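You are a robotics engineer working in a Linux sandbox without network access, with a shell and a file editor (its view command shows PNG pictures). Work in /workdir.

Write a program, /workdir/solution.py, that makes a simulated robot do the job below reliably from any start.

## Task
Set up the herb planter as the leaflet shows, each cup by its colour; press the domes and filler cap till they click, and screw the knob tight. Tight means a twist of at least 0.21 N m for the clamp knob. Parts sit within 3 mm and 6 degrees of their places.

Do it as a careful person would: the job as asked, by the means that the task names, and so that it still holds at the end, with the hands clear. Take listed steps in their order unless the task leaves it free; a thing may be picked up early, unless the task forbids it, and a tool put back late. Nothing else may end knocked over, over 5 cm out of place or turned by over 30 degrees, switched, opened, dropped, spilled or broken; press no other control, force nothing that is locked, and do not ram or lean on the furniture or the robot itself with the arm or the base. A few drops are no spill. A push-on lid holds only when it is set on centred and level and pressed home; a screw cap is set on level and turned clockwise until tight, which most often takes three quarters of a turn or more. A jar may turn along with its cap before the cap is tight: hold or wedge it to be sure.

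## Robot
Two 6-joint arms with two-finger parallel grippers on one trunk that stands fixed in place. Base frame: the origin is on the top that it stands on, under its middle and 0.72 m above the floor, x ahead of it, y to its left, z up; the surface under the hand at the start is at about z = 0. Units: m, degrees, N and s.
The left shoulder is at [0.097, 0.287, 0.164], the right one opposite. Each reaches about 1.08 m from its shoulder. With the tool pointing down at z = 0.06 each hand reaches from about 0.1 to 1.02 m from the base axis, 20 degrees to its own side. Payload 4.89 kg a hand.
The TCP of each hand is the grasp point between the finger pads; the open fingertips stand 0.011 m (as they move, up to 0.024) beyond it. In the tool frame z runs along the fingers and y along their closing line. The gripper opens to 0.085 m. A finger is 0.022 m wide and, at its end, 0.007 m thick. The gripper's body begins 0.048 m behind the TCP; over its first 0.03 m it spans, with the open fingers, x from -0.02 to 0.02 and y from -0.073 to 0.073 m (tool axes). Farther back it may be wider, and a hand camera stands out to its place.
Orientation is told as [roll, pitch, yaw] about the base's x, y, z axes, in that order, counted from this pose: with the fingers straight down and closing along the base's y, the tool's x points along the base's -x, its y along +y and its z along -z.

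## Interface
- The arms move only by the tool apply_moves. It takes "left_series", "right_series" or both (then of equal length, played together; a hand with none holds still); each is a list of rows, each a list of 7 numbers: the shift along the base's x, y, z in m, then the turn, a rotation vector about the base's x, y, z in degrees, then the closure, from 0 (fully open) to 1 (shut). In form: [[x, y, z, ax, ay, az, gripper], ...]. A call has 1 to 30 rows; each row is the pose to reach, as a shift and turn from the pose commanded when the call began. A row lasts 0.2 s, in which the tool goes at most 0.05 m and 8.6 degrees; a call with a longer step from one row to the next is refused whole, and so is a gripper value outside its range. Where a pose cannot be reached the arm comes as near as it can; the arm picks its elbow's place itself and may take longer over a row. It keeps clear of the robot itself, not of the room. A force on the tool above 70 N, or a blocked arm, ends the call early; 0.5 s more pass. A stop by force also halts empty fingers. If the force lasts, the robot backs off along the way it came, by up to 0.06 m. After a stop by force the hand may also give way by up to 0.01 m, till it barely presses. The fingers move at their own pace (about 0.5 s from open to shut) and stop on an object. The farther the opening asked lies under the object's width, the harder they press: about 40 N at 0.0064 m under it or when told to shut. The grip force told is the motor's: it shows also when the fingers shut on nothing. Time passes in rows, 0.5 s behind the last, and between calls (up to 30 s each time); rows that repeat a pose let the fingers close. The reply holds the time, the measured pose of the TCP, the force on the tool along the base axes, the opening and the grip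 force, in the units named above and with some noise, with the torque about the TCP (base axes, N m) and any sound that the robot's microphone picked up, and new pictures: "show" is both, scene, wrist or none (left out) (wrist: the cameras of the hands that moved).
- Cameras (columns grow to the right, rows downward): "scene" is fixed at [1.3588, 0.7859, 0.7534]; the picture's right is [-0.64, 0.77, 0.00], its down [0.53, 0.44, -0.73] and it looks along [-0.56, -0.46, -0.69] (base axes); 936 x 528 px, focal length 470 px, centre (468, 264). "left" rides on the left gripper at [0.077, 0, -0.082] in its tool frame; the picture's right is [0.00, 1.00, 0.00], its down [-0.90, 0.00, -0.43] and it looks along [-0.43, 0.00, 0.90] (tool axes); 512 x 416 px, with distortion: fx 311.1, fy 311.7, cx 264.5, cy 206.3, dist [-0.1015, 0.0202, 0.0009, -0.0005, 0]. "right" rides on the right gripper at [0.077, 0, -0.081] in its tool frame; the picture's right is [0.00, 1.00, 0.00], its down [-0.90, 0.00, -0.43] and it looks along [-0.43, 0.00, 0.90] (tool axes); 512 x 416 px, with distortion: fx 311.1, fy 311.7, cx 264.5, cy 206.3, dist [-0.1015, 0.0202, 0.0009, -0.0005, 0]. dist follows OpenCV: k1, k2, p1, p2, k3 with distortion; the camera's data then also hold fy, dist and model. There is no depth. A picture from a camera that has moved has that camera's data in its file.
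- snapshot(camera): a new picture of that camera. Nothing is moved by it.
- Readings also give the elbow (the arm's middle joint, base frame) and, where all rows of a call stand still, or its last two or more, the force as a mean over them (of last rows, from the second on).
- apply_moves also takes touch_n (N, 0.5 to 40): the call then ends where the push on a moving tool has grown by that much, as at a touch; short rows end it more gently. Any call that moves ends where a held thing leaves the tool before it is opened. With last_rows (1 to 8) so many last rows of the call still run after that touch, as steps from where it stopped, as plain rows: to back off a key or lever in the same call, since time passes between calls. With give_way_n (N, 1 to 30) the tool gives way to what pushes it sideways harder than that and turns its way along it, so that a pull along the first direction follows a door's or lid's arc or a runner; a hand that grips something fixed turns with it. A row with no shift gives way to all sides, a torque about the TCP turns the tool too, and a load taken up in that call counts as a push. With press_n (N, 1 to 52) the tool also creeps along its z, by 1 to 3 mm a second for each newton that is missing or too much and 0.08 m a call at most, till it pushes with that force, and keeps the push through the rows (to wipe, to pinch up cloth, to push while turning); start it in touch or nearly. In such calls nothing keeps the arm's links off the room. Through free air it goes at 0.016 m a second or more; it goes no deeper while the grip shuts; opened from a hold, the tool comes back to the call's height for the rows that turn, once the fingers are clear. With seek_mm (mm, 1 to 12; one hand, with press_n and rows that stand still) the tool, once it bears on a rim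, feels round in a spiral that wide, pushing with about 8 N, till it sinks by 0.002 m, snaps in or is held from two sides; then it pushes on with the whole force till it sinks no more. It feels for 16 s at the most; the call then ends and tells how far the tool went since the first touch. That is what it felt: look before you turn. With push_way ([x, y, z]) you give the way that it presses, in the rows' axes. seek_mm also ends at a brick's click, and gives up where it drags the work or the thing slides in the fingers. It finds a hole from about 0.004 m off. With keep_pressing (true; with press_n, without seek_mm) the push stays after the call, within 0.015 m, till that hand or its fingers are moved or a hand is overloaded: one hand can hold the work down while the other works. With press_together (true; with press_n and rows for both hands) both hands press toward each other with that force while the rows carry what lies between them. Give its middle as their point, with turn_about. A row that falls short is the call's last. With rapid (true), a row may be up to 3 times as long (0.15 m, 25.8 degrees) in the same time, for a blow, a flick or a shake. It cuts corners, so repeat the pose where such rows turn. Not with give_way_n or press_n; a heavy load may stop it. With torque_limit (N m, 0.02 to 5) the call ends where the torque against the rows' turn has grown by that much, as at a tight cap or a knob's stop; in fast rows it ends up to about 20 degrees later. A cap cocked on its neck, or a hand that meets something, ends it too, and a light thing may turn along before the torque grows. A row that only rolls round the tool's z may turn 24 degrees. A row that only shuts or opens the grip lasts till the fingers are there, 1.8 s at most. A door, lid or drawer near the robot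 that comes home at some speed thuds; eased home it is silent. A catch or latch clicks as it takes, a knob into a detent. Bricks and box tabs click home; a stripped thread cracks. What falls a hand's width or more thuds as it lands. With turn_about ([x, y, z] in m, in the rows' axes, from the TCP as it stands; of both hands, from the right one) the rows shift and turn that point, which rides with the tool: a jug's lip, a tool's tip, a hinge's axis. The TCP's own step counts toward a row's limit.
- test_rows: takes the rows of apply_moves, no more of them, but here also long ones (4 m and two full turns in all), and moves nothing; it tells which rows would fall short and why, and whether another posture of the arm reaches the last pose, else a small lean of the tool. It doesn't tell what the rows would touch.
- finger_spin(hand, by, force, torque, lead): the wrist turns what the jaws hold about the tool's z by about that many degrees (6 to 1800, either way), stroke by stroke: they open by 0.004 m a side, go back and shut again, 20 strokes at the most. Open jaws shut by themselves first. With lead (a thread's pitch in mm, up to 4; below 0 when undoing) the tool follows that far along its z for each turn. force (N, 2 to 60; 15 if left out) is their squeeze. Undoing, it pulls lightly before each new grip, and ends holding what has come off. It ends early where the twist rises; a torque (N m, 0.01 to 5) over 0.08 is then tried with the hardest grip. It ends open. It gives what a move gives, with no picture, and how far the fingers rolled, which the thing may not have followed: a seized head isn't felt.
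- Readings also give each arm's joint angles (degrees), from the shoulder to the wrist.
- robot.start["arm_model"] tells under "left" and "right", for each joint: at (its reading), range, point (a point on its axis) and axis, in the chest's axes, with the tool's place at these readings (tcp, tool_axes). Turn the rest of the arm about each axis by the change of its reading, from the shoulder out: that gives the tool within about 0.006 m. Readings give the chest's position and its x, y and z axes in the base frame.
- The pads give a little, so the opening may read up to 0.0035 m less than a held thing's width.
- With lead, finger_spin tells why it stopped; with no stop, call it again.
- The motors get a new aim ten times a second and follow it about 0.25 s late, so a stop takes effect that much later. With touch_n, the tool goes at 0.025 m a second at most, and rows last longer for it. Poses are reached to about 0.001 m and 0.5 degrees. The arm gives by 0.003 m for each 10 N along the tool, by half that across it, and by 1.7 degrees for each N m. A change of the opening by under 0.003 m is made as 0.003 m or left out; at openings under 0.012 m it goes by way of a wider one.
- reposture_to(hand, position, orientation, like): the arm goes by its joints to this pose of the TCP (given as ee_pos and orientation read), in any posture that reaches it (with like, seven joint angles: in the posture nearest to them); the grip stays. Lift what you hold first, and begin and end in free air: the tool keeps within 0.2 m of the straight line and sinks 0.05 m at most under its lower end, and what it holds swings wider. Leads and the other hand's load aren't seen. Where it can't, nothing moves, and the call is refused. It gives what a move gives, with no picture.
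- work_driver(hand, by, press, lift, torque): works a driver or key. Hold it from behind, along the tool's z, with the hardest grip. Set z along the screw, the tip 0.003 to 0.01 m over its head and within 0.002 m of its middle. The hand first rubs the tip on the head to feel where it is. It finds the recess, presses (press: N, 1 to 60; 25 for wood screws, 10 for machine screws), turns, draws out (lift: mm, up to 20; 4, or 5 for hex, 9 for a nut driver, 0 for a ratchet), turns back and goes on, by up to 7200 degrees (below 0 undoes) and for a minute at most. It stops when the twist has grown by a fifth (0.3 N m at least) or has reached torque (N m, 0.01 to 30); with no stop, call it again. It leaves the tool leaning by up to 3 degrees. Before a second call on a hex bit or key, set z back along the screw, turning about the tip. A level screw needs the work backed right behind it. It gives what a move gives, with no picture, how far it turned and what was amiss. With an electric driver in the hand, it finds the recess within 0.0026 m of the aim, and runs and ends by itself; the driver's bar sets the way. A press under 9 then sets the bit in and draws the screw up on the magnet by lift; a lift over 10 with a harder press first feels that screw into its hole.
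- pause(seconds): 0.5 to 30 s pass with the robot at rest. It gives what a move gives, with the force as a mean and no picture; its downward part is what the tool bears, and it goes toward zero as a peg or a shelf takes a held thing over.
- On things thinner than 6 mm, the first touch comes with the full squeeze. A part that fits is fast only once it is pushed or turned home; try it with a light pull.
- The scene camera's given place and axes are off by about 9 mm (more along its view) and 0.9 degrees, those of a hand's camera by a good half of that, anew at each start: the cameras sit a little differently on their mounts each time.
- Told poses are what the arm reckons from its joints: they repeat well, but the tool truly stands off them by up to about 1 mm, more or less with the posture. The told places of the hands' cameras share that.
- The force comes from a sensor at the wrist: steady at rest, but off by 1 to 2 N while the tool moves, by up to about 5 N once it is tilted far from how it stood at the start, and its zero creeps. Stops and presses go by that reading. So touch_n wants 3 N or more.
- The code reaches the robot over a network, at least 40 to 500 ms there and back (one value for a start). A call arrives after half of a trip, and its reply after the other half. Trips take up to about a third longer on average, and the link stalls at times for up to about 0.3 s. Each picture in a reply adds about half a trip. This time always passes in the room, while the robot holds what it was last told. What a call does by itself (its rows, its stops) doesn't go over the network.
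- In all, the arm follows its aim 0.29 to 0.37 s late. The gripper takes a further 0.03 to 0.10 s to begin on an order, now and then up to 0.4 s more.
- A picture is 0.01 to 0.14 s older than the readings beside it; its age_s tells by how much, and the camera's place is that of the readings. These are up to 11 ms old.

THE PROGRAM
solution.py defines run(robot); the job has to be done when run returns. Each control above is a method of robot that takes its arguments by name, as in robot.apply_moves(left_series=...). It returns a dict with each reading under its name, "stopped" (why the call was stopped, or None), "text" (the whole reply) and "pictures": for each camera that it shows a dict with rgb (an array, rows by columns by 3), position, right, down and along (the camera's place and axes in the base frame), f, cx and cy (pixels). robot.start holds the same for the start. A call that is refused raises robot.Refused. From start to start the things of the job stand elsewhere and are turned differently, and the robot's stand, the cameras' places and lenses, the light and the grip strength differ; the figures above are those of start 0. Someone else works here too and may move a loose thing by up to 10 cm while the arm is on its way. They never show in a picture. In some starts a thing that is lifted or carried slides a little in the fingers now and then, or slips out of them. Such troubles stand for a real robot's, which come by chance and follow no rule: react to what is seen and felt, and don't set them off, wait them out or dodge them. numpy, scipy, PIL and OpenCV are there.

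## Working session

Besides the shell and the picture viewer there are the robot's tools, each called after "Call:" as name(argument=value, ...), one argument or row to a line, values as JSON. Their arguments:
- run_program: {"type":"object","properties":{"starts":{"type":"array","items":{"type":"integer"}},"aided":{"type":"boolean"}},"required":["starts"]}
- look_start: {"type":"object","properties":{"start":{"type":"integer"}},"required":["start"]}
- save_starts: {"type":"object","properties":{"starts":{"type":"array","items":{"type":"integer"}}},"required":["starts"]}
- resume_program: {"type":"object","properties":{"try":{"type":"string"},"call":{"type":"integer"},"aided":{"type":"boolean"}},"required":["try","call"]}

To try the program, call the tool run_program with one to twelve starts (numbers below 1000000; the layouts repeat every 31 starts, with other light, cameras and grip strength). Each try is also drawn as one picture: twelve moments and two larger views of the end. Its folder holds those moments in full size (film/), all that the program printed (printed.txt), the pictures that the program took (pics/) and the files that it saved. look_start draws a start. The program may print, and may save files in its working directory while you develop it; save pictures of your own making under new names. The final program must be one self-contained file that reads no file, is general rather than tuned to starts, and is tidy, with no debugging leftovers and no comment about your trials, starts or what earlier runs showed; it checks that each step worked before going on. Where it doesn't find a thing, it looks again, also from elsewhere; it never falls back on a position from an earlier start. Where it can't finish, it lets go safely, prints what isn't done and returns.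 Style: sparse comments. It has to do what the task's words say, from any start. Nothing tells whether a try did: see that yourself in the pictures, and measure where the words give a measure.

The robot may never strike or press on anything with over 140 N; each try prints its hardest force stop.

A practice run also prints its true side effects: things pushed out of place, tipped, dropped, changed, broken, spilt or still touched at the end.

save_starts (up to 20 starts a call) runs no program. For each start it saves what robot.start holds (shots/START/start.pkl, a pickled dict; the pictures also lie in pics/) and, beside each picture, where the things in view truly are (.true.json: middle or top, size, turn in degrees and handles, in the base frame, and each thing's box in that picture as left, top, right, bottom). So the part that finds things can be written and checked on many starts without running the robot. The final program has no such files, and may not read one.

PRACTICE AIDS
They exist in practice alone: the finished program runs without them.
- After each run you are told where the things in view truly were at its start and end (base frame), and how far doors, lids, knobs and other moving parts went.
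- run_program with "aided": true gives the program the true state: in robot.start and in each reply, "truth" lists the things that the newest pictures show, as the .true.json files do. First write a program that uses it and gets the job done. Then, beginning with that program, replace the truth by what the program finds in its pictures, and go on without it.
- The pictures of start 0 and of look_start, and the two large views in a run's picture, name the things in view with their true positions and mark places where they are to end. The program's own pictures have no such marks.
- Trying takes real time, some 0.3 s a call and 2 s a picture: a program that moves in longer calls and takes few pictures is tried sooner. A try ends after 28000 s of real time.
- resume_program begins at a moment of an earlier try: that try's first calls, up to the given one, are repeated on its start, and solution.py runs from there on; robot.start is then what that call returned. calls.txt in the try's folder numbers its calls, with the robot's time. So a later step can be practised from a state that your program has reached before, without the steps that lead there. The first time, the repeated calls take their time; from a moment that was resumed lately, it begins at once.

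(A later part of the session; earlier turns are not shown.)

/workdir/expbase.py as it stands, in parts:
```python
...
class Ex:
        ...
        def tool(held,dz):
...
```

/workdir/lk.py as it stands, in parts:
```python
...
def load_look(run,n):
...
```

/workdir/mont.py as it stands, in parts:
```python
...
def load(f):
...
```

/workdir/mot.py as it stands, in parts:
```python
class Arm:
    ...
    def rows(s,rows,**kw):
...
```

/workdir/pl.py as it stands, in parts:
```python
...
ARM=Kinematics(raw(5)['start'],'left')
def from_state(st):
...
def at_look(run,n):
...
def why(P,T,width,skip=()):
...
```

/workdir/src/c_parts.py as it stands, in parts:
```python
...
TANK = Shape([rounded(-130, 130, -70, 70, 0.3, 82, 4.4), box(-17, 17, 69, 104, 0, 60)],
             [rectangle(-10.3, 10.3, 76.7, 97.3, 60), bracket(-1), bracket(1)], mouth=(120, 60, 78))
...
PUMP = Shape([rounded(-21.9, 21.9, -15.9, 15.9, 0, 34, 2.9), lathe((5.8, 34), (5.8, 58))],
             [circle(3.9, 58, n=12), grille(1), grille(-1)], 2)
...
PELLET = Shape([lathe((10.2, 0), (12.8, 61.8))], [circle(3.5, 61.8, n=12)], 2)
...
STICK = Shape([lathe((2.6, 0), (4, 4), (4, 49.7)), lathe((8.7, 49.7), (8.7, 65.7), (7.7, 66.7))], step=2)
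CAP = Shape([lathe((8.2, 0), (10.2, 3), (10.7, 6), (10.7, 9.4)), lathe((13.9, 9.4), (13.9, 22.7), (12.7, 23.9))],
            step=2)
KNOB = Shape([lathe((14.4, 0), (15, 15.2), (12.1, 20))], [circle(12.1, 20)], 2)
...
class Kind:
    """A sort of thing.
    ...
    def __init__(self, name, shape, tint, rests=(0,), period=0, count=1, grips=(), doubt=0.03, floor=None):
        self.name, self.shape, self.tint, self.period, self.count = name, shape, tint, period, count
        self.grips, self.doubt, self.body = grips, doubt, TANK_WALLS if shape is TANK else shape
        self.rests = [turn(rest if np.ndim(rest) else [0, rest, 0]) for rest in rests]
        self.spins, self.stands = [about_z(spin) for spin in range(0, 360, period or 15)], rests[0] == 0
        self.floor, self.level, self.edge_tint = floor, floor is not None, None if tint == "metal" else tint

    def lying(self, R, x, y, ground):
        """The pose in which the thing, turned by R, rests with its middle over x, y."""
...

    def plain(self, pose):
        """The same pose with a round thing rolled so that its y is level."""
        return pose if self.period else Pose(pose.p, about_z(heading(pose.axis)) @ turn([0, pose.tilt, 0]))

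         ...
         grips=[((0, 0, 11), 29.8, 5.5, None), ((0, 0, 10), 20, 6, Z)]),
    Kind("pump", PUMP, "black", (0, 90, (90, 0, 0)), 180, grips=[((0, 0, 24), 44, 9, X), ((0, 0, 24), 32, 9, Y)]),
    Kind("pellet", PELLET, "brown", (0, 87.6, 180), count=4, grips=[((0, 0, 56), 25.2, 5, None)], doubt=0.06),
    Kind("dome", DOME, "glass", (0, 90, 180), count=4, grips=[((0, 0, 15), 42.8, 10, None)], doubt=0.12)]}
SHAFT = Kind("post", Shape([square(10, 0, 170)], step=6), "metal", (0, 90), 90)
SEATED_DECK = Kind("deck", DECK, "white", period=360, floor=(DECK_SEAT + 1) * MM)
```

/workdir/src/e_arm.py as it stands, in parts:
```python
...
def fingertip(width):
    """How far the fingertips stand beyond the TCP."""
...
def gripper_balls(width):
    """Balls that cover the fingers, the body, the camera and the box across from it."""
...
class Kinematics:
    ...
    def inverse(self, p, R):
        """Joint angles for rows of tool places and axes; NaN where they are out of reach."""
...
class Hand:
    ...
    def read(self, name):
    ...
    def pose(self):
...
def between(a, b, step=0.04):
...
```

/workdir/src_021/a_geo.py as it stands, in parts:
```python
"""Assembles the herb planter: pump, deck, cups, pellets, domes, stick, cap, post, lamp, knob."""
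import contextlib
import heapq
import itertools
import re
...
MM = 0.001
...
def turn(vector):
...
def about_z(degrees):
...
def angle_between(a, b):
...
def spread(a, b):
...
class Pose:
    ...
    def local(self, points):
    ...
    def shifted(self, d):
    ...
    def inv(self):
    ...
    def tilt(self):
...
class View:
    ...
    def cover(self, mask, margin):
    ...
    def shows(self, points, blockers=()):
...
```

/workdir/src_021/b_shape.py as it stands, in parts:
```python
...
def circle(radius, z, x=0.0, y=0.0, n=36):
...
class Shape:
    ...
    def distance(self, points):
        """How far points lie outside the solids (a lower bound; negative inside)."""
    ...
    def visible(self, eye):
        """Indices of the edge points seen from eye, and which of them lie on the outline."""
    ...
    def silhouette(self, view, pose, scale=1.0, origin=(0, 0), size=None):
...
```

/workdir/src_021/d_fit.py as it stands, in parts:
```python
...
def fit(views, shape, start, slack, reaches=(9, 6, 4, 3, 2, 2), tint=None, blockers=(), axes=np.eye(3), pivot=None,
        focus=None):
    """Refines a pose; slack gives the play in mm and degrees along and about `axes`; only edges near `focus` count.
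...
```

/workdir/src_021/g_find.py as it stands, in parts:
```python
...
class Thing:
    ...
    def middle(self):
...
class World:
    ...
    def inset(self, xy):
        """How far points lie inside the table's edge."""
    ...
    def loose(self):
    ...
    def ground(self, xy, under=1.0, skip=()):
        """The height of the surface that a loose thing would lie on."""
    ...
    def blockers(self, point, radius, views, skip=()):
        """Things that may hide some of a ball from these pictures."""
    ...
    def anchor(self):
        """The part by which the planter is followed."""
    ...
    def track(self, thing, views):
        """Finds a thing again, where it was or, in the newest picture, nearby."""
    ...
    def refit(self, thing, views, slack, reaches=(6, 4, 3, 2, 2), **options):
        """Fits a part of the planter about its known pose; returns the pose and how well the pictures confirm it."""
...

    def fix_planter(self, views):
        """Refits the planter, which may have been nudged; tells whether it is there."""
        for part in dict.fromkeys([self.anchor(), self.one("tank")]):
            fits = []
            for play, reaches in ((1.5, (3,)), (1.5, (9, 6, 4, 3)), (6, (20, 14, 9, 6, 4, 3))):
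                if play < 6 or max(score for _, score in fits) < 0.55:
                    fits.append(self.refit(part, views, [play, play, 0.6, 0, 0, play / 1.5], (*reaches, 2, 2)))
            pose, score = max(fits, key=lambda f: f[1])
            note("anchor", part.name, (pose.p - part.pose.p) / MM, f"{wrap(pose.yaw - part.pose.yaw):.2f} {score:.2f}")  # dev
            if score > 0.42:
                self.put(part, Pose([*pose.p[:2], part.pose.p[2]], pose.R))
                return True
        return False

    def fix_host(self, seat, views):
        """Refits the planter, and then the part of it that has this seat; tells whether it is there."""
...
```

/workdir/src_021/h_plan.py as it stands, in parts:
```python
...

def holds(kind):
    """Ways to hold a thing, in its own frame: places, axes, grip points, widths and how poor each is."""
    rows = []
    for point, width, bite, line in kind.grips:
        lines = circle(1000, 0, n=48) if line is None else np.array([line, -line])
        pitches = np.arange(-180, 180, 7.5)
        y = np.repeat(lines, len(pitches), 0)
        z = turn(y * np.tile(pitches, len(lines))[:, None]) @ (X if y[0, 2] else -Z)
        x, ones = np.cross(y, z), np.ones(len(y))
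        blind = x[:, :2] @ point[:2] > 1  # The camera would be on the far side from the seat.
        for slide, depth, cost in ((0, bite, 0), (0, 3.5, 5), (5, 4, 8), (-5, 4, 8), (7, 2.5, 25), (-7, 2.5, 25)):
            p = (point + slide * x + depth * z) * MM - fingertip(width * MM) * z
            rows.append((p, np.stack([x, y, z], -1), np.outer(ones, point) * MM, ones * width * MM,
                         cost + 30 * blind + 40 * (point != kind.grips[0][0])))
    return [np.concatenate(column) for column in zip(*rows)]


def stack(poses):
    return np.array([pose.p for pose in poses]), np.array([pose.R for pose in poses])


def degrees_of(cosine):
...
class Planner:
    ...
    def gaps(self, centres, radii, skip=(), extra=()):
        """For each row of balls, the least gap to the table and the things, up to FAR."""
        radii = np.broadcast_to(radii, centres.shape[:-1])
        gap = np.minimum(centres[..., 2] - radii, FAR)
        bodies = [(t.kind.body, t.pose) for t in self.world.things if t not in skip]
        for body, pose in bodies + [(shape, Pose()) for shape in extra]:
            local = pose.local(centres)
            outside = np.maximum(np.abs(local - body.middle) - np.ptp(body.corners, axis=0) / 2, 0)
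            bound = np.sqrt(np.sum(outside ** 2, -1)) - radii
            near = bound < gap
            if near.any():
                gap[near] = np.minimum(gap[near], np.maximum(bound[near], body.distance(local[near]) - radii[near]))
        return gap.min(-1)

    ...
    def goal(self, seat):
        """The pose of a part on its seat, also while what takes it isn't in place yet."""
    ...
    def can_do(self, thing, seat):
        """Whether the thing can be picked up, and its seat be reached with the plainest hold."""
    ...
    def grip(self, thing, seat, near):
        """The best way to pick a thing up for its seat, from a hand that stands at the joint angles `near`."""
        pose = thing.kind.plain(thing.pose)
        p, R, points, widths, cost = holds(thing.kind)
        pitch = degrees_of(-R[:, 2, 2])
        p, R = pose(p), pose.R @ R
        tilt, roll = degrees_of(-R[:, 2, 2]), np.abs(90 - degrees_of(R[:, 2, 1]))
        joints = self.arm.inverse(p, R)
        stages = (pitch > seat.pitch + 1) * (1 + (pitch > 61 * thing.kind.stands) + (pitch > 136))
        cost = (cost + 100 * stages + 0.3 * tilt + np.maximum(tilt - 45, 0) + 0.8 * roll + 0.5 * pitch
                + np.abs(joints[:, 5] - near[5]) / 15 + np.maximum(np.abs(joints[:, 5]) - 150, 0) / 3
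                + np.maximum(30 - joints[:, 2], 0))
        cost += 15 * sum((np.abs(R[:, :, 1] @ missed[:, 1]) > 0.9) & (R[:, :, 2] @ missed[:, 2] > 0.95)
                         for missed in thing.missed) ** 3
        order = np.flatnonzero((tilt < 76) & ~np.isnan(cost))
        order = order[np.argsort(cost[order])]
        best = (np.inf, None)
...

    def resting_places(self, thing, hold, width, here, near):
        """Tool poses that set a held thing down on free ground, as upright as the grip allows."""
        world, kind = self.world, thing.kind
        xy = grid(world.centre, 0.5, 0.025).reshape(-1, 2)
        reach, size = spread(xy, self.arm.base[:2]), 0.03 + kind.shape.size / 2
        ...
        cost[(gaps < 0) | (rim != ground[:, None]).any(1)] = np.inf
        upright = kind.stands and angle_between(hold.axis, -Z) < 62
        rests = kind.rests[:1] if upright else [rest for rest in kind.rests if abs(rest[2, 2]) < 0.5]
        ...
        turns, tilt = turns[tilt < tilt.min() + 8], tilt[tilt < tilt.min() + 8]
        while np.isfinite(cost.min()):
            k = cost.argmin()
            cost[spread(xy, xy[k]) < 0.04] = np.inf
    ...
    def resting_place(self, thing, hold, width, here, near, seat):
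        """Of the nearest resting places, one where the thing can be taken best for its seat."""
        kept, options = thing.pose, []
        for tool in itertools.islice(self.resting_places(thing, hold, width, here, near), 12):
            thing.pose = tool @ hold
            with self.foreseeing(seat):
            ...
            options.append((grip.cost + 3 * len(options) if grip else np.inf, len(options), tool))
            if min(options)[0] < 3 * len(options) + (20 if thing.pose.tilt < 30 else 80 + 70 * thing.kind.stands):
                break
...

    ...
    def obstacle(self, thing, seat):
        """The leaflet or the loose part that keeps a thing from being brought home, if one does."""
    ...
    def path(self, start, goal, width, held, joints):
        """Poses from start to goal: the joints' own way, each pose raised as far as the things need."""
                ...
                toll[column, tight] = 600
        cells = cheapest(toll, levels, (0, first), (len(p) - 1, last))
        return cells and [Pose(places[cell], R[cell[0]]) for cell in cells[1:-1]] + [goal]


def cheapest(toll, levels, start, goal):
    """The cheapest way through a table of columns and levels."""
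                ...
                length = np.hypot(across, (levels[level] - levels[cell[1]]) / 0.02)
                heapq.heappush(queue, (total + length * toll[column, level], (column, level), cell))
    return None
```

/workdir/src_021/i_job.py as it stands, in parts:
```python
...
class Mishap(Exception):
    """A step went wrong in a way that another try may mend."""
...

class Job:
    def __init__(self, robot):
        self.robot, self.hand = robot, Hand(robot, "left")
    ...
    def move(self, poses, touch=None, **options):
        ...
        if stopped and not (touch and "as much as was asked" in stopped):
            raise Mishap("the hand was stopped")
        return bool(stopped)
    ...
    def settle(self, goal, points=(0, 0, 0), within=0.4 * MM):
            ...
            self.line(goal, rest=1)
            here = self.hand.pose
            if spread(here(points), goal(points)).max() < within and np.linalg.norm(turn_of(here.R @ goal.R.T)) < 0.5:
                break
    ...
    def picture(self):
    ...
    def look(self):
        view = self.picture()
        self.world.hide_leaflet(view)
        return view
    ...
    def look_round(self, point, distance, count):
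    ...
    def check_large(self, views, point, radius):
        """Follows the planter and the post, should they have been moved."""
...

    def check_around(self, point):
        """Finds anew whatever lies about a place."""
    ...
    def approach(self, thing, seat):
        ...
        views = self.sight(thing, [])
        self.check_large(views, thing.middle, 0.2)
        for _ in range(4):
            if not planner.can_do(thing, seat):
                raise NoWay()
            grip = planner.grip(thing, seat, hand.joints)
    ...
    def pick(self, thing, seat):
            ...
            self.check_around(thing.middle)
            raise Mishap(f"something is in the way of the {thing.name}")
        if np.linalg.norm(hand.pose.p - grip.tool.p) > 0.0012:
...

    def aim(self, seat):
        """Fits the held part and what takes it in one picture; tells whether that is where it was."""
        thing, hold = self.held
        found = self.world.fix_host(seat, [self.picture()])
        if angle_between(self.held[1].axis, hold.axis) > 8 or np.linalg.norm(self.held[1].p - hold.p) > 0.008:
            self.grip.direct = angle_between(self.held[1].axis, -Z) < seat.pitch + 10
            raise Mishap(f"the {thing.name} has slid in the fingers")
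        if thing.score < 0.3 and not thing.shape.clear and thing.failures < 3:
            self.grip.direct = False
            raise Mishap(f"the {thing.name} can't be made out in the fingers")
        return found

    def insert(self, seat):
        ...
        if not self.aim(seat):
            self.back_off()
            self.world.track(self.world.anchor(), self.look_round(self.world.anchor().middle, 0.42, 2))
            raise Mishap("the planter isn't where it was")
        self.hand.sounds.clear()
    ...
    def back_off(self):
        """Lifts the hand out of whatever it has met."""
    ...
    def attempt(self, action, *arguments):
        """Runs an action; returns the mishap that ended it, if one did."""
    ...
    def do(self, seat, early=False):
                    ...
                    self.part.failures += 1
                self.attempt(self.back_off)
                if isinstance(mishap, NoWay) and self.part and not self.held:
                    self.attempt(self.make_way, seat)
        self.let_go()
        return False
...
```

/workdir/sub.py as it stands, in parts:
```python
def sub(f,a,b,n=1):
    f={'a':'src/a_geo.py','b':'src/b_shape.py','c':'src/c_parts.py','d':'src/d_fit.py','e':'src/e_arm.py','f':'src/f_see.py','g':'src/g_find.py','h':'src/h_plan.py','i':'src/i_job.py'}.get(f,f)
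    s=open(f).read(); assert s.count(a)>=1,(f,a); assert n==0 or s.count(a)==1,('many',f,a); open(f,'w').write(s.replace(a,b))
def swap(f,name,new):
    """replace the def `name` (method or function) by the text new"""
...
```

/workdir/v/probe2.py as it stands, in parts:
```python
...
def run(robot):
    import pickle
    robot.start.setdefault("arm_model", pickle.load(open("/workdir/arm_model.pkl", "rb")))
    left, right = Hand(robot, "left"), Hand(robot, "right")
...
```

```bash
cd /workdir && head -24 src/a_geo.py && python - <<'EOF'
import sys; sys.path.insert(0,'/workdir'); from sub import *
sub('c','''(12.7, 23.9))],
            step=2)''','''(12.7, 23.9))],
            [circle(13.9, 22.7), circle(12.7, 23.9)], 2)''')
sub('a','import contextlib\n','import contextlib\nimport functools\n')
sub('h','''def holds(kind):
    """Ways to hold a thing, in its own frame: places, axes, grip points, widths and how poor each is."""''',
'''def can_stand(kind, p, R, width):
    """Whether a thing can be stood up on the table by these tool poses, given in its own frame."""
    balls = gripper_balls(width + 0.012)
    lowest = p[..., 2] + (R[..., 2, :] @ balls[:, :3].T - balls[:, 3]).min(-1)
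    return kind.stands & (degrees_of(-R[..., 2, 2]) < 62) & (lowest > -0.002)


@functools.cache
def holds(kind):
    """Ways to hold a thing, in its frame: places, axes, grip points, widths, whether it can stand, and a cost."""''')
sub('h','''            rows.append((p, np.stack([x, y, z], -1), np.outer(ones, point) * MM, ones * width * MM,
                         cost''','''            rows.append((p, R, np.outer(ones, point) * MM, ones * width * MM, can_stand(kind, p - MM * Z, R, width * MM),
                         cost''')
sub('h','''        blind = x[:, :2]''','''        R = np.stack([x, y, z], -1)
        blind = x[:, :2]''')
sub('h','p, R, points, widths, cost = holds','p, R, points, widths, stands, cost = holds')
sub('h','(1 + (pitch > 61 * thing.kind.stands) + (pitch > 136))','(2 - stands + (pitch > 136))')
sub('h','upright = kind.stands and angle_between(hold.axis, -Z) < 62','upright = can_stand(kind, hold.inv.p, hold.inv.R, width)')
EOF
python -V; cat > tchain.py <<'EOF'
# tchain.py SEED N : a part is dropped at random; can the planner bring it home?
exec(open('pl.py').read())
def note(*a): pass
files=sorted(f for f in glob.glob('runs/019*/state*.pkl')+glob.glob('runs/021*/state*.pkl') if 'e.pkl' not in f)
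def case(seed):
    rng=np.random.default_rng(seed); f=files[rng.integers(len(files))]; st=pickle.load(open(f,'rb')); W,P=from_state(st); seat=SEATS[st['k']]
    t=[t for t in W.loose() if t.name==seat.part][0]; a,b=t.middle,P.goal(seat).p
    for _ in range(300):
        xy=(a+(b-a)*rng.uniform(0,1))[:2]+rng.normal(0,.04,2); rest=t.kind.rests[rng.integers(len(t.kind.rests))]
        g=float(W.ground(xy,skip=[t])); pose=t.kind.lying(about_z(rng.uniform(0,360))@rest,*xy,g); pts=pose(t.shape.points)
        if W.inset(xy)>0 and P.gaps(pts[None]+.0015*Z,0.,[t])[0]>0: break
    t.pose=pose
    return f,W,P,seat,t,g
if __name__=='__main__':
  for seed in range(int(sys.argv[1]),int(sys.argv[1])+int(sys.argv[2])):
    f,W,P,seat,t,g=case(seed); out=[f'{seed} {f[14:17]} {t.name} tilt {t.pose.tilt:.0f} g {g/MM:.0f} r {spread(t.middle[:2],ARM.base[:2]):.2f} tank {W.one("tank").shape.distance(W.one("tank").pose.local(t.middle))/MM:.0f}:']; q=np.zeros(6); t0=time.time(); res='LOOP'
    for k in range(7):
        if not P.can_do(t,seat):
            o=P.obstacle(t,seat); res='obstacle '+o.name if o else 'NOWAY'; break
        gr=P.grip(t,seat,q); q=ARM.inverse(gr.tool.p,gr.tool.R)[0]
        if gr.direct: res='ok'; break
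        hold=gr.tool.inv@t.kind.plain(t.pose); tool=P.resting_place(t,hold,gr.width,gr.tool,q,seat)
        if tool is None: res='NOREST'; break
        t.pose=tool@hold; q=ARM.inverse(tool.p,tool.R)[0]; out.append(f'{angle_between(gr.tool.axis,-Z):.0f}>{t.pose.tilt:.0f}')
    print(res,len(out)-1,*out,f'{time.time()-t0:.0f}s',flush=True)
EOF
(timeout 500 python tchain.py 0 250 > v/c0.txt 2>&1 &); timeout 500 python tchain.py 1000 250 > v/c1.txt 2>&1; sleep 15; cat v/c0.txt v/c1.txt | awk '{print $1,$2}' | sort | uniq -c; cat v/c0.txt v/c1.txt | grep -v "^ok [0-3]\|^obstacle" | sort -k5,5 | head -60
```

```text
"""Assembles the herb planter: pump, deck, cups, pellets, domes, stick, cap, post, lamp, knob."""
import contextlib
import heapq
import itertools
import re

import cv2
import numpy as np
from scipy import ndimage
from scipy.optimize import linprog
from scipy.spatial import ConvexHull
from scipy.spatial.transform import Rotation

MM = 0.001
X, Y, Z = np.eye(3)
DOWN = np.diag([-1.0, 1.0, -1.0])

# Hue and its half-width, then the ranges of saturation and log brightness, all relative to the table's grey.
TINTS = {"blue": (-133, 20, 0.14, 9, -9, 9), "purple": (-80, 28, 0.11, 9, -9, 9), "yellow": (47, 16, 0.28, 9, -9, 9),
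         "orange": (16, 10, 0.32, 9, -9, 9), "red": (0, 8, 0.2, 9, -1.3, 9), "teal": (180, 22, 0.1, 9, -9, 9),
         "lime": (120, 22, 0.17, 9, -1.1, 9), "green": (115, 36, 0.05, 0.21, -9, 9),
         "brown": (19, 10, 0.11, 0.33, -9, -0.25), "wood": (33, 13, 0.11, 0.28, -0.8, 9)}


Python 3.13.15
      2 LOOP 7
     71 NOREST 0
      8 NOWAY 0
      1 obstacle knob
      9 obstacle leaflet
      1 obstacle pellet
    202 ok 0
     89 ok 1
     83 ok 2
      2 ok 3
NOREST 0 102 208 blue tilt 180 g 8 r 0.65 tank 48: 2s
NOREST 0 1093 219 blue tilt 180 g 77 r 0.38 tank 23: 2s
NOREST 0 1159 207 blue tilt 180 g 77 r 0.52 tank 23: 2s
NOREST 0 1178 207 blue tilt 180 g 8 r 0.66 tank 91: 2s
NOREST 0 1187 200 blue tilt 180 g 8 r 0.65 tank 70: 2s
NOREST 0 120 205 blue tilt 180 g 8 r 0.76 tank 91: 2s
NOREST 0 1208 214 blue tilt 180 g 0 r 0.63 tank 27: 2s
NOREST 0 179 236 blue tilt 180 g 77 r 0.45 tank 23: 2s
NOREST 0 215 219 blue tilt 180 g 8 r 0.70 tank 144: 2s
NOREST 0 50 216 blue tilt 180 g 0 r 0.57 tank 33: 7s
NOREST 0 56 206 blue tilt 180 g 8 r 0.74 tank 131: 2s
NOREST 0 87 212 blue tilt 180 g 8 r 0.68 tank 126: 1s
NOREST 0 194 231 cap tilt 180 g 77 r 0.47 tank 7: 13s
LOOP 7 105 204 knob tilt 180 g 0 r 0.63 tank 108: 45>90 0>90 0>90 0>90 0>90 0>90 0>90 42s
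LOOP 7 1073 208 knob tilt 90 g 0 r 0.40 tank 40: 27>90 0>90 0>90 0>90 0>90 0>90 0>90 42s
NOREST 0 1119 219 knob tilt 180 g 0 r 0.45 tank 52: 7s
NOWAY 0 1243 203 knob tilt 0 g 77 r 0.51 tank 5: 16s
NOWAY 0 91 215 knob tilt 90 g 0 r 0.43 tank 21: 7s
NOWAY 0 10 216 lamp tilt 0 g 8 r 0.57 tank 184: 1s
NOWAY 0 57 199 lamp tilt 0 g 8 r 0.52 tank 136: 0s
NOREST 0 1161 206 orange tilt 180 g 8 r 0.68 tank 84: 2s
NOREST 0 1167 208 orange tilt 180 g 0 r 0.65 tank 184: 2s
NOREST 0 1184 199 orange tilt 180 g 77 r 0.57 tank 23: 2s
NOREST 0 1224 204 orange tilt 180 g 8 r 0.70 tank 124: 6s
NOREST 0 180 203 orange tilt 180 g 8 r 0.64 tank 106: 2s
NOREST 0 217 215 orange tilt 180 g 0 r 0.60 tank 32: 2s
NOREST 0 1045 214 pellet tilt 180 g 8 r 0.81 tank 235: 5s
NOREST 0 1053 204 pellet tilt 180 g 8 r 0.75 tank 122: 3s
NOREST 0 1087 209 pellet tilt 180 g 8 r 0.61 tank 62: 3s
NOREST 0 1106 204 pellet tilt 180 g 77 r 0.53 tank 26: 4s
NOREST 0 1111 217 pellet tilt 180 g 77 r 0.57 tank 26: 3s
NOREST 0 1117 216 pellet tilt 180 g 0 r 0.63 tank 68: 3s
NOREST 0 1127 200 pellet tilt 180 g 0 r 0.61 tank 40: 3s
NOREST 0 1133 231 pellet tilt 180 g 8 r 0.93 tank 340: 2s
NOREST 0 1186 215 pellet tilt 180 g 0 r 0.81 tank 174: 10s
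NOREST 0 1189 209 pellet tilt 180 g 8 r 0.71 tank 170: 2s
NOREST 0 1199 211 pellet tilt 180 g 8 r 0.73 tank 145: 3s
NOREST 0 1225 208 pellet tilt 180 g 77 r 0.55 tank 26: 3s
NOREST 0 1226 198 pellet tilt 180 g 8 r 0.88 tank 294: 3s
NOREST 0 128 214 pellet tilt 180 g 8 r 0.70 tank 94: 3s
NOREST 0 205 210 pellet tilt 180 g 8 r 0.87 tank 262: 2s
NOREST 0 36 206 pellet tilt 180 g 8 r 0.94 tank 264: 2s
NOREST 0 98 205 pellet tilt 180 g 8 r 0.76 tank 125: 3s
NOWAY 0 28 213 pellet tilt 88 g 77 r 0.51 tank 6: 10s
NOWAY 0 1205 200 pump tilt 90 g 0 r 0.47 tank 32: 1s
NOWAY 0 193 213 pump tilt 90 g 0 r 0.59 tank 30: 1s
NOWAY 0 48 201 pump tilt 90 g 0 r 0.47 tank 16: 1s
NOREST 0 1090 204 purple tilt 180 g 8 r 0.75 tank 148: 2s
NOREST 0 1195 216 purple tilt 180 g 8 r 0.68 tank 174: 2s
NOREST 0 1214 206 purple tilt 180 g 77 r 0.55 tank 23: 2s
NOREST 0 137 209 purple tilt 180 g 8 r 0.64 tank 84: 2s
NOREST 0 206 210 purple tilt 180 g 8 r 0.69 tank 106: 2s
NOREST 0 41 213 purple tilt 180 g 77 r 0.57 tank 23: 2s
NOREST 0 95 208 purple tilt 180 g 77 r 0.49 tank 23: 2s
NOREST 0 1005 208 stick tilt 180 g 77 r 0.49 tank 28: 4s
NOREST 0 1013 201 stick tilt 180 g 0 r 0.77 tank 313: 3s
NOREST 0 1077 215 stick tilt 180 g 0 r 0.64 tank 20: 3s
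NOREST 0 1079 200 stick tilt 180 g 0 r 0.58 tank 53: 3s
NOREST 0 1151 214 stick tilt 180 g 0 r 0.76 tank 154: 2s
NOREST 0 1153 198 stick tilt 180 g 0 r 0.57 tank 72: 3s
```

```bash
cd /workdir && python - <<'EOF'
import sys; sys.path.insert(0,'/workdir'); from sub import *
s=open('src/h_plan.py').read(); a=s.index('def can_stand'); b=s.index('def stack')
s=s[:a]+'''def can_rest(kind, rest, p, R, width):
    """Whether tool poses, given in a thing's frame, can set it on the table in a resting attitude."""
    balls, ups = gripper_balls(width + 0.012), rest[2] @ kind.spins
    up = ups[np.argmin(R[:, :, 2] @ ups.T, 1)]
    rise = np.einsum("ni,nij->nj", up, R)
    lowest = np.sum(p * up, 1) + (rise @ balls[:, :3].T - balls[:, 3]).min(1) - (up @ kind.shape.corners.T).min(1)
    return (degrees_of(-rise[:, 2]) < 62) & (lowest > -0.001)


@functools.cache
def holds(kind):
    """Ways to hold a thing, in its frame: places, axes, grip points, widths, regrips to right it, and costs."""
    rows = []
    for point, width, bite, line in kind.grips:
        lines = circle(1000, 0, n=48) if line is None else np.array([line, -line])
        pitches = np.arange(-180, 180, 7.5)
        y = np.repeat(lines, len(pitches), 0)
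        z = turn(y * np.tile(pitches, len(lines))[:, None]) @ (X if y[0, 2] else -Z)
        x, ones = np.cross(y, z), np.ones(len(y))
        R = np.stack([x, y, z], -1)
        blind = x[:, :2] @ point[:2] > 1  # The camera would be on the far side from the seat.
        for slide, depth, cost in ((0, bite, 0), (0, 3.5, 5), (5, 4, 8), (-5, 4, 8), (7, 2.5, 25), (-7, 2.5, 25)):
            p = (point + slide * x + depth * z) * MM - fingertip(width * MM) * z
            regrips = [np.where(can_rest(kind, rest, p, R, width * MM), kind.regrips(rest), 4) for rest in kind.rests]
            rows.append((p, R, np.outer(ones, point) * MM, ones * width * MM, np.min(regrips, 0),
                         cost + 30 * blind + 40 * (point != kind.grips[0][0])))
    return [np.concatenate(column) for column in zip(*rows)]


'''+s[b:]
open('src/h_plan.py','w').write(s)
sub('h','widths, stands, cost = holds','widths, regrips, cost = holds')
sub('h','(pitch > seat.pitch + 1) * (2 - stands + (pitch > 136))','(pitch > seat.pitch + 1) * regrips')
sub('c','''    def plain(self, pose):''','''    def regrips(self, rest):
        """How many grips it takes to bring the thing from a resting attitude to its seat."""
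        return 1 if rest is self.rests[0] else 2 if abs(rest[2, 2]) < 0.5 else 3

    def plain(self, pose):''')
sub('c','self.spins, self.stands = [about_z(spin) for spin in range(0, 360, period or 15)], rests[0] == 0','self.spins = np.array([about_z(spin) for spin in range(0, 360, period or 15)])')
sub('h','''        upright = can_stand(kind, hold.inv.p, hold.inv.R, width)
        rests = kind.rests[:1] if upright else [rest for rest in kind.rests if abs(rest[2, 2]) < 0.5]
        turns = np.array([about_z(yaw) @ rest @ spin for rest in rests or kind.rests for spin in kind.spins
                          for yaw in (range(0, 360, 30) if kind.period or abs(rest[2, 2]) < 0.5 else [0])])
''','''        turns = np.array([about_z(yaw) @ rest @ spin for spin in kind.spins
                          for yaw in (range(0, 360, 30) if kind.period or abs(rest[2, 2]) < 0.9 else [0])])
''')
sub('h','''    def resting_places(self, thing, hold, width, here, near):
        """Tool poses that set a held thing down on free ground, as upright as the grip allows."""''','''    def resting_places(self, thing, hold, width, here, near, rest):
        """Tool poses that set a held thing down on free ground in a resting attitude."""''')
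sub('h','''        while np.isfinite(cost.min()):
            k = cost''','''        while np.isfinite(cost.min()) and tilt.min() < 70:
            k = cost''')
sub('h','''        kept, options = thing.pose, []
        for tool in itertools.islice(self.resting_places(thing, hold, width, here, near), 12):
''','''        kind, kept, options = thing.kind, thing.pose, []
        rests = sorted(kind.rests, key=lambda rest: kind.regrips(rest)
                       - 3 * can_rest(kind, rest, *stack([hold.inv.shifted(MM * rest[2])]), width)[0])
        places = (tool for rest in rests for tool in self.resting_places(thing, hold, width, here, near, rest))
        for tool in itertools.islice(places, 20):
''')
sub('h','(20 if thing.pose.tilt < 30 else 80 + 70 * thing.kind.stands)','(20 if thing.pose.tilt < 30 else 10 + 70 * kind.regrips(rests[0]))')
EOF
grep -n "stands" src/*.py | cut -c1-120
(timeout 550 python tchain.py 0 250 > v/c0.txt 2>&1 &); timeout 550 python tchain.py 1000 250 > v/c1.txt 2>&1; sleep 5; cat v/c0.txt v/c1.txt | awk '{print $1,$2}' | sort | uniq -c; cat v/c0.txt v/c1.txt | grep -v "^ok [0-3]\|^obstacle" | sort -k5,5 | head -50
```

```text
src/c_parts.py:66:    floor: the height at which it stands, if it always stands level."""
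src/h_plan.py:141:        """The best way to pick a thing up for its seat, from a hand that stands at the joint angles `
src/i_job.py:522:        """Brings the leaflet to the first goal in reach; where it stands too near the shoulder, that m
      1 99: 45>90
      2 NOREST 0
      9 NOWAY 0
      1 obstacle knob
      9 obstacle leaflet
      1 obstacle pellet
    213 ok 0
    115 ok 1
    139 ok 2
      7 ok 3
 99: 45>90 38>0 5s
NOWAY 0 1243 203 knob tilt 0 g 77 r 0.51 tank 5: 15s
NOWAY 0 248 210 knob tilt 180 g 0 r 0.43 tank 18: 14s
NOWAY 0 91 215 knob tilt 90 g 0 r 0.43 tank 21: 8s
NOWAY 0 10 216 lamp tilt 0 g 8 r 0.57 tank 184: 1s
NOWAY 0 57 199 lamp tilt 0 g 8 r 0.52 tank 136: 0s
NOREST 0 234 208 pellet tilt 180 g 8 r 0.70 tank 82: 5s
NOWAY 0 28 213 pellet tilt 88 g 77 r 0.51 tank 6: 10s
NOWAY 0 1205 200 pump tilt 90 g 0 r 0.47 tank 32: 1s
NOWAY 0 193 213 pump tilt 90 g 0 r 0.59 tank 30: 1s
NOWAY 0 48 201 pump tilt 90 g 0 r 0.47 tank 16: 1s
NOREST 0 247 205 stick tilt 180 g 0 r 0.68 tank 91: 4s
```

```bash
cd /workdir && python - <<'EOF'
import sys; sys.path.insert(0,'/workdir'); from sub import *
sub('c','''    Kind("pump", PUMP, "black", (0, 90, (90, 0, 0)), 180, grips=[((0, 0, 24), 44, 9, X), ((0, 0, 24), 32, 9, Y)]),
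    Kind("pellet", PELLET, "brown", (0, 87.6, 180), count=4, grips=[((0, 0, 56), 25.2, 5, None)], doubt=0.06),''',
'''    Kind("pump", PUMP, "black", (0, 90, (90, 0, 0)), 180,
         grips=[((0, 0, 24), 44, 9, X), ((0, 0, 24), 32, 9, Y), ((0, 0, 29), 58, 8, Z)]),
    Kind("pellet", PELLET, "brown", (0, 87.6, 180), count=4, doubt=0.06,
         grips=[((0, 0, 56), 25.2, 5, None), ((0, 0, 30), 23, 5, None), ((0, 0, 31), 61.8, 5, Z)]),''')
EOF
cat > v/t99.py <<'EOF'
exec(open('tchain.py').read().split("if __name__")[0])
for seed in (234,247):
    f,W,P,seat,t,g=case(seed); q=np.zeros(6); gr=P.grip(t,seat,q); hold=gr.tool.inv@t.kind.plain(t.pose); print(f,t.name,angle_between(gr.tool.axis,-Z),gr.cost,hold.p/MM)
    for r in t.kind.rests: print(can_rest(t.kind,r,*stack([hold.inv]),gr.width), len(list(itertools.islice(P.resting_places(t,hold,gr.width,gr.tool,q,r),30))))
EOF
python v/t99.py; for s in 1205 193 48 28; do python tchain.py $s 1; done
```

```text
runs/019_start208/state7.pkl pellet 45.000057298526826 322.76757833455883 [21.  0. -2.]
[False] 0
[ True] 30
[ True] 30
runs/019_start205/state14.pkl stick 37.49994270352533 233.24008066383414 [-23.   0.  -4.]
[ True] 30
[False] 0
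[ True] 30
ok 2 1205 200 pump tilt 90 g 0 r 0.47 tank 32: 8>90 30>0 1s
ok 2 193 213 pump tilt 90 g 0 r 0.59 tank 30: 23>90 38>0 1s
obstacle leaflet 0 48 201 pump tilt 90 g 0 r 0.47 tank 16: 2s
ok 1 28 213 pellet tilt 88 g 77 r 0.51 tank 6: 36>0 3s
```

```bash
cd /workdir && cat > v/t100.py <<'EOF'
exec(open('lk.py').read().split("if __name__")[0])
def note(*a): pass
rng=np.random.default_rng(0); rows=[]
for f in sorted(glob.glob(f'runs/{sys.argv[1]}*/log.txt')):
    run=f.split('/')[1]; L=[l.split() for l in open(f)]
    ns=[int(l[0]) for l in L if len(l)>2 and l[2]=='sight']+[int(a[0]) for a,b in zip(L,L[1:]) if len(a)>2 and a[2]=='hold' and b[2]=='stopped']
    for n in sorted(set(ns))[:70]:
        v,W,T,held=load_look(run,n)
        if held: v.cover(held[0].shape.silhouette(v,held[0].pose),3)
        t=W.one('tank'); bl=W.blockers(t.middle,t.shape.radius,[v],[t])
        for moved in (0,1):
            pose=t.pose if not moved else Pose(t.pose.p+about_z(rng.uniform(0,360))@X*rng.uniform(.02,.08),about_z(rng.uniform(-30,30))@t.pose.R)
            i,o=TANK.visible(pose.local(v.pose.p)); seen=v.shows(pose(TANK.points[i]),bl).sum()
            p,s=fit([v],TANK,pose,[1.5,1.5,.6,0,0,1],(6,4,3,2),'green',bl)
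            rows.append((int(run[-3:]),n,moved,seen,s))
r=np.array(rows); np.save(f'v/pl{sys.argv[1]}.npy',r)
EOF
python v/t100.py 019 & python v/t100.py 021; wait; python - <<'EOF'
import numpy as np
np.set_printoptions(precision=2,suppress=True,linewidth=170)
r=np.vstack([np.load(f'/workdir/v/pl{k}.npy') for k in ('019','021')])
for lo,hi in ((0,10),(10,30),(30,60),(60,100),(100,150),(150,999)):
    for m in (0,1):
        s=r[(r[:,2]==m)&(r[:,3]>=lo)&(r[:,3]<hi),4]; print(lo,m,len(s),np.percentile(s,[0,2,10,50,90,98,100]))
b=r[(r[:,2]==0)&(r[:,3]>=30)&(r[:,4]<.4)]; print(' '.join(f'{x[0]:.0f}:{x[1]:.0f}/{x[3]:.0f}/{x[4]:.2f}' for x in b))
EOF
```

```text
0 0 564 [0.   0.   0.   0.   0.   0.27 0.44]
0 1 599 [0.   0.   0.   0.   0.   0.03 0.21]
10 0 70 [0.01 0.06 0.35 0.54 0.7  0.73 0.73]
10 1 96 [0.   0.   0.   0.03 0.15 0.24 0.36]
30 0 183 [0.04 0.06 0.44 0.77 0.82 0.84 0.85]
30 1 173 [0.   0.   0.   0.05 0.15 0.27 0.38]
60 0 213 [0.04 0.11 0.69 0.84 0.88 0.89 0.9 ]
60 1 207 [0.   0.   0.01 0.08 0.19 0.28 0.35]
100 0 151 [0.1  0.2  0.71 0.84 0.9  0.92 0.93]
100 1 123 [0.   0.01 0.02 0.08 0.16 0.25 0.38]
150 0 158 [0.1  0.59 0.72 0.83 0.91 0.93 0.94]
150 1 141 [0.   0.02 0.05 0.1  0.18 0.25 0.31]
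201:57/31/0.39 205:412/35/0.16 205:418/115/0.22 205:420/36/0.07 205:432/115/0.22 205:434/36/0.06 205:446/113/0.21 205:448/36/0.06 205:460/114/0.22 205:462/36/0.06 205:474/113/0.22 205:476/36/0.04 205:488/114/0.20 205:490/36/0.06 205:504/114/0.20 205:506/36/0.07 205:518/114/0.22 205:520/36/0.05 206:446/30/0.09 206:506/78/0.38 207:139/33/0.22 207:160/47/0.35 231:129/41/0.30 236:69/67/0.40 236:398/105/0.10 236:400/44/0.10 236:412/106/0.11 236:414/44/0.09 236:426/106/0.11 236:428/46/0.08 236:441/99/0.13 236:443/67/0.04 236:456/94/0.10 236:470/94/0.09 236:484/93/0.10 236:498/93/0.08 236:500/47/0.06 236:526/345/0.10
```

```bash
cd /workdir && cat > v/t101.py <<'EOF'
import sys
src,run,n,n2=sys.argv[1],sys.argv[2],int(sys.argv[3]),int(sys.argv[4])
exec(open('pl.py').read())
new=gripper_balls
for f in sorted(glob.glob(f'/workdir/{src}/*.py')): exec(compile(open(f).read(),f,'exec'))
old=gripper_balls
W,P,T,w,held=at_look(run,n); t=W.one('stick'); _,_,T2,w2,(_,hold)=at_look(run,n2)
G=T@Pose(HOVER*Z); L=G.shifted(LIFT*Z); path=P.path(L,T2,.008,(t,hold),ARM.inverse(L.p,L.R)[0])
gripper_balls=new
print(why(P,T,w,[t]))
for p in between(T,G,.02): print('down',why(P,p,.02,[t]))
for p in [G,L]+path[:26]:
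    pts=(p@hold)(t.shape.points); print(p.p/MM,why(P,p,.008,[t]),'%.0f'%(P.gaps(pts[None],0.,[t])[0]/MM))
EOF
python v/t101.py src_021 021_start236 385 391; ls runs/021_start236 runs/021_start236/film
```

```text
runs/021_start236:
calls.txt
film
film.png
log.txt
looks
pics
printed.txt
solution.py
state0.pkl
state1.pkl
state10.pkl
state11.pkl
state12.pkl
state13.pkl
state14.pkl
state15.pkl
state2.pkl
state3.pkl
state4.pkl
state5.pkl
state6.pkl
state7.pkl
state8.pkl
state9.pkl

runs/021_start236/film:
00_0s.png
01_39s.png
02_120s.png
03_170s.png
04_245s.png
05_350s.png
06_538s.png
07_739s.png
08_914s.png
09_1072s.png
10_1336s.png
11_1490s.pngTraceback (most recent call last):
  File "/workdir/v/t101.py", line 7, in <module>
    W,P,T,w,held=at_look(run,n); t=W.one('stick'); _,_,T2,w2,(_,hold)=at_look(run,n2)
                 ~~~~~~~^^^^^^^
  File "<string>", line 11, in at_look
FileNotFoundError: [Errno 2] No such file or directory: 'runs/<function run at 0x7f3c4df48040>/looks/385.pkl'
```

```bash
cd /workdir && sed -i 's/src,run,n/src,RUN,n/; s/at_look(run/at_look(RUN/g' v/t101.py; python v/t101.py src_021 021_start236 385 391 | cut -c1-170
```

```text
([(18.0, 'tank', 'g20'), (24.4, 'deck', 'g20'), (34.8, 'yellow', 'g32')], array([ -7.,  35.,  79., 109.,  94., -45.]))
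down ([(12.8, 'tank', 'g20'), (17.8, 'deck', 'g20'), (30.2, 'yellow', 'g33')], array([ -7.,  36.,  80., 112.,  94., -45.]))
down ([(8.8, 'tank', 'g31'), (15.1, 'deck', 'g31'), (27.6, 'yellow', 'g0')], array([ -7.,  37.,  82., 114.,  95., -46.]))
down ([(5.8, 'tank', 'g31'), (10.8, 'deck', 'g31'), (16.3, 'tray', 'g57')], array([ -7.,  38.,  83., 117.,  95., -46.]))
down ([(2.4, 'table', 'g19'), (2.4, 'tank', 'g0'), (7.7, 'tray', 'g60')], array([ -7.,  39.,  84., 119.,  95., -46.]))
[747. 391.  27.] ([(2.4, 'table', 'g19'), (2.4, 'tank', 'g0'), (8.7, 'deck', 'g0')], array([ -7.,  39.,  84., 119.,  95., -46.])) 0
[747. 391.  72.] ([(6.2, 'tank', 'g21'), (12.9, 'deck', 'g15'), (24.3, 'yellow', 'g34')], array([ -7.,  36.,  82., 114.,  95., -46.])) 0
[746. 367.  72.] ([(19.5, 'tank', 'g69'), (25.8, 'deck', 'g69'), (30.8, 'yellow', 'g0')], array([ -5.,  36.,  82., 114.,  94., -43.])) 0
[745. 343.  72.] ([(30.5, 'dome', 'g1'), (32.3, 'tank', 'g70'), (37.1, 'yellow', 'g0')], array([ -3.,  37.,  81., 113.,  94., -40.])) 12
[743. 319.  72.] ([(34.4, 'dome', 'g1'), (46.0, 'tank', 'g70'), (46.3, 'pellet', 'g1')], array([ -1.,  37.,  81., 113.,  94., -37.])) 26
[740. 295.  72.] ([(43.9, 'dome', 'g1'), (46.2, 'pellet', 'g1'), (47.5, 'table', 'g57')], array([  0.,  37.,  81., 113.,  93., -34.])) 40
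[737. 271.  67.] ([(41.0, 'pellet', 'g1'), (42.3, 'table', 'g57'), (52.9, 'yellow', 'g1')], array([  2.,  37.,  81., 113.,  93., -31.])) 40
[732. 247.  67.] ([(42.3, 'table', 'g57'), (59.8, 'yellow', 'g1'), (63.9, 'pellet', 'g1')], array([  4.,  38.,  80., 113.,  93., -28.])) 40
[727. 223.  67.] ([(42.3, 'table', 'g57'), (68.6, 'purple', 'g1'), (71.8, 'tank', 'g1')], array([  6.,  38.,  80., 112.,  92., -25.])) 40
[721. 200.  67.] ([(42.3, 'table', 'g57'), (61.6, 'lamp', 'g19'), (63.8, 'purple', 'g1')], array([  8.,  38.,  80., 112.,  92., -23.])) 40
[714. 177.  67.] ([(42.3, 'table', 'g57'), (50.7, 'lamp', 'g19'), (64.5, 'purple', 'g1')], array([ 10.,  38.,  79., 112.,  92., -20.])) 35
```

```bash
cd /workdir && python - <<'EOF'
import sys; sys.path.insert(0,'/workdir'); from sub import *
sub('h','''            outside = np.maximum(np.abs(local - body.middle) - np.ptp(body.corners, axis=0) / 2, 0)
            bound = np.sqrt(np.sum(outside ** 2, -1)) - radii
            near = bound < gap
''','''            outside = np.maximum(np.abs(local - body.middle) - np.ptp(body.corners, axis=0) / 2, 0)
            bound = np.sqrt(np.sum(outside ** 2, -1))
            bound = np.where(bound > 0, bound, -1) - radii
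            near = bound < gap
''')
sub('h','cells = cheapest(toll, levels, (0, first), (len(p) - 1, last))','''sideways = 100 * np.maximum(0.0125 - room, 0) / MM  # A step between two tight poses may cut a corner.
        cells = cheapest(toll, sideways, levels, (0, first), (len(p) - 1, last))''')
sub('h','def cheapest(toll, levels, start, goal):','def cheapest(toll, sideways, levels, start, goal):')
sub('h','''                heapq.heappush(queue, (total + length * toll[column, level], (column, level), cell))''',
'''                cost = length * toll[column, level] + across * (sideways[cell] + sideways[column, level])
                heapq.heappush(queue, (total + cost, (column, level), cell))''')
sub('g','''    def fix_planter(self, views):''','''    def planter_astray(self, view):
        """Whether a picture that ought to show some of the tank doesn't show it at its place."""
        tank = self.one("tank")
        points = tank.pose(TANK.points[TANK.visible(tank.pose.local(view.pose.p))[0]])
        seen = view.shows(points, self.blockers(tank.middle, TANK.radius, [view], [tank]))
        return seen.sum() > 30 and self.refit(tank, [view], [1.5, 1.5, 0.6, 0, 0, 1])[1] < 0.28

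    def fix_planter(self, views):''')
sub('i','''class Job:
''','''class Astray(Mishap):
    """The planter may not be where it was."""


class Job:
''')
sub('i','raise Mishap("the hand was stopped")','raise Astray("the hand was stopped")')
sub('i','raise Mishap(f"something is in the way','raise Astray(f"something is in the way')
sub('i','''    def check_around(self, point):''','''    def check_planter(self, view):
        if self.part.failures < 2 and self.world.planter_astray(view):
            raise Astray("the planter isn't where it was")

    def find_planter(self):
        world = self.world
        views = self.look_round(world.anchor().middle, 0.42, 2)
        if not any(world.track(part, views) and world.fix_planter(views) for part in (world.anchor(), world.one("tank"))):
            raise Mishap("the planter isn't to be seen")

    def check_around(self, point):''')
sub('i','''        self.check_large(views, thing.middle, 0.2)
        for _ in range(4):
''','''        self.check_large(views, thing.middle, 0.2)
        for _ in range(4):
            self.check_planter(views[-1])
''')
sub('i','''        self.picture()
        if angle_between(self.held[1].axis, hold.axis) > 12:''','''        self.check_planter(self.picture())
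        if angle_between(self.held[1].axis, hold.axis) > 12:''')
swap('i','aim','''    def aim(self, seat):
        """Fits the held part and what takes it in one picture; tells whether that is where it was."""
        thing, hold = self.held
        found = self.world.fix_host(seat, [self.picture()])
        if angle_between(self.held[1].axis, hold.axis) > 8 or np.linalg.norm(self.held[1].p - hold.p) > 0.008:
            self.grip.direct = angle_between(self.held[1].axis, -Z) < seat.pitch + 10
            raise (Mishap if found else Astray)(f"the {thing.name} has slid in the fingers")
        if thing.score < 0.3 and not thing.shape.clear and thing.failures < 3:
            self.grip.direct = False
            raise (Mishap if found else Astray)(f"the {thing.name} can't be made out in the fingers")
        return found
''')
sub('i','''            self.back_off()
            self.world.track(self.world.anchor(), self.look_round(self.world.anchor().middle, 0.42, 2))
            raise Mishap("the planter isn't where it was")''','''            raise Astray("the planter isn't where it was")''')
sub('i','''        here = self.hand.pose
        ways = [0.05 * Z, -0.05 * here.axis]''','''        if self.held and self.hand.read("force")[2] > 2:  # Easing the push would otherwise be felt as a pull.
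            self.line(self.hand.pose.shifted(0.4 * MM * self.hand.read("force")[2] * Z), rest=1)
        here = self.hand.pose
        ways = [0.05 * Z, -0.05 * here.axis]''')
sub('i','''                self.attempt(self.back_off)
                if isinstance(mishap, NoWay)''','''                self.attempt(self.back_off)
                if isinstance(mishap, Astray):
                    self.attempt(self.find_planter)
                if isinstance(mishap, NoWay)''')
EOF
python v/t101.py src 021_start236 385 391 | tail -n +6 | cut -c1-20,100-170 | head; grep -h "twist" runs/021*/log.txt | cut -c1-200; grep -h "spin" runs/021_start21[01]/log.txt | cut -c1-200
```

```text
[747. 391.  27.] ([(39.,  84., 119.,  95., -46.])) -0
[747. 391.  72.] ([(7.,  36.,  82., 114.,  95., -46.])) -0
[747. 391.  80.] ([(7.,  36.,  82., 113.,  95., -46.])) -0
[747. 391. 100.] ([(7.,  34.,  81., 111.,  95., -46.])) 0
[747. 391. 120.] ([(-7.,  33.,  79., 108.,  95., -46.])) 14
[747. 391. 140.] ([(-7.,  32.,  78., 106.,  95., -46.])) 28
[746. 367. 160.] ([([ -5.,  32.,  76., 103.,  94., -43.])) 32
[745. 343. 160.] ([([ -3.,  32.,  75., 103.,  94., -40.])) 36
[743. 319. 140.] ([(-1.,  33.,  77., 105.,  94., -37.])) 43
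[740. 295. 120.] ([(0.,  34.,  78., 107.,  93., -34.])) 43
493 1108s spin 2161.0 left 1.3 q -118 w 30.1 [-11.   9.   0.] [ 0.9  0.8 -0.6] the twist at the wrist rose to the torque asked for
496 1112s twist {} [ 0.  3. 17. 29.] [ 0.1  2.5 -0.9] hardest press of base, trunk or arm so far: 34 N
500 1040s spin 2161.0 left 0.8 q -99 w 29.3 [3. 3. 0.] [ 0.1 -0.1 -0.4] the twist at the wrist rose to the torque asked for
504 1045s twist {} [ 0.  7. 20. 26. 30.] [-1.8  2.1 -0.8] 
491 1127s spin 2161.0 left -0.6 q -38 w 29.1 [ 1. -2.  1.] [-0.1  0.   1.3] the twist at the wrist rose to the torque asked for
494 1131s twist {} [ 0. 12. 16. 29.] [-1.8  1.9  1.4] 
951 1664s spin 2118.0 left 2.6 q -30 w 29.2 [ 3. -2.  1.] [ 0.   0.2 -0.2] the twist at the wrist rose to the torque asked for
954 1668s twist {} [ 0. 13. 24. 27.] [-1.5  0.8 -0.4] 
522 1226s spin 2161.0 left 0.9 q -98 w 29.2 [-12.   2.  -2.] [0.2 0.8 0.7] the twist at the wrist rose to the torque asked for
528 1235s twist {} [ 0.  7. 13. 16. 18. 24. 28.] [-2.3  2.9  0.3] 
504 1268s spin 2115.0 left 2.1 q 6 w 29.2 [ 2.  7. -2.] [ 0.2  0.  -1.1] the twist at the wrist rose to the torque asked for
509 1276s twist {} [ 0. 13. 19. 26. 25. 28.] [ 1.6 -2.2 -1.1] 
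563 1193s spin 2111.0 left 0.9 q -26 w 29.1 [4. 2. 1.] [ 0.3 -0.1  0.1] the twist at the wrist rose to the torque asked for
567 1198s twist {} [ 0.  8. 22. 25. 27.] [-1.8 -0.6  0. ] 
512 1081s spin 2117.0 left 0.6 q -34 w 28.9 [ 2. 10. -1.] [0.7 0.  0.3] the twist at the wrist rose to the torque asked for
516 1086s twist {} [ 0. 16. 23. 24. 28.] [-1.2 -0.6 -0.2] 
574 1303s spin 2169.0 left 1.2 q -10 w 29.2 [7. 6. 1.] [ 0.6 -0.7  1. ] the twist at the wrist rose to the torque asked for
577 1308s twist {} [ 0.  0. 13. 28.] [-1.1 -0.1  0.6] 
485 969s spin 540.0 left 5.1 q -109 w 30.1 [-13.   9.  -1.] [1.1 0.9 0. ] None
487 1011s spin 1080.0 left 4.7 q -109 w 30.1 [-9.  8.  3.] [ 0.5  0.8 -0.4] None
489 1052s spin 1620.0 left 2.8 q -109 w 30.1 [-12.   7.   0.] [ 0.6  1.  -0.3] None
491 1094s spin 2160.0 left 1.1 q -109 w 30.1 [-14.   7.   1.] [ 0.6  1.1 -0.4] None
493 1108s spin 2161.0 left 1.3 q -118 w 30.1 [-11.   9.   0.] [ 0.9  0.8 -0.6] the twist at the wrist rose to the torque asked for
492 905s spin 540.0 left 5.4 q -94 w 29.3 [-1.  0.  1.] [ 0.   0.3 -0.4] None
494 946s spin 1080.0 left 3.3 q -94 w 29.3 [0. 4. 1.] [ 0.1  0.4 -0.3] None
496 986s spin 1620.0 left 1.6 q -94 w 29.3 [-4.  2.  0.] [ 0.2  0.4 -0.3] None
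498 1026s spin 2160.0 left 0.5 q -93 w 29.3 [3. 3. 3.] [ 0.2  0.1 -0.2] None
500 1040s spin 2161.0 left 0.8 q -99 w 29.3 [3. 3. 0.] [ 0.1 -0.1 -0.4] the twist at the wrist rose to the torque asked for
```

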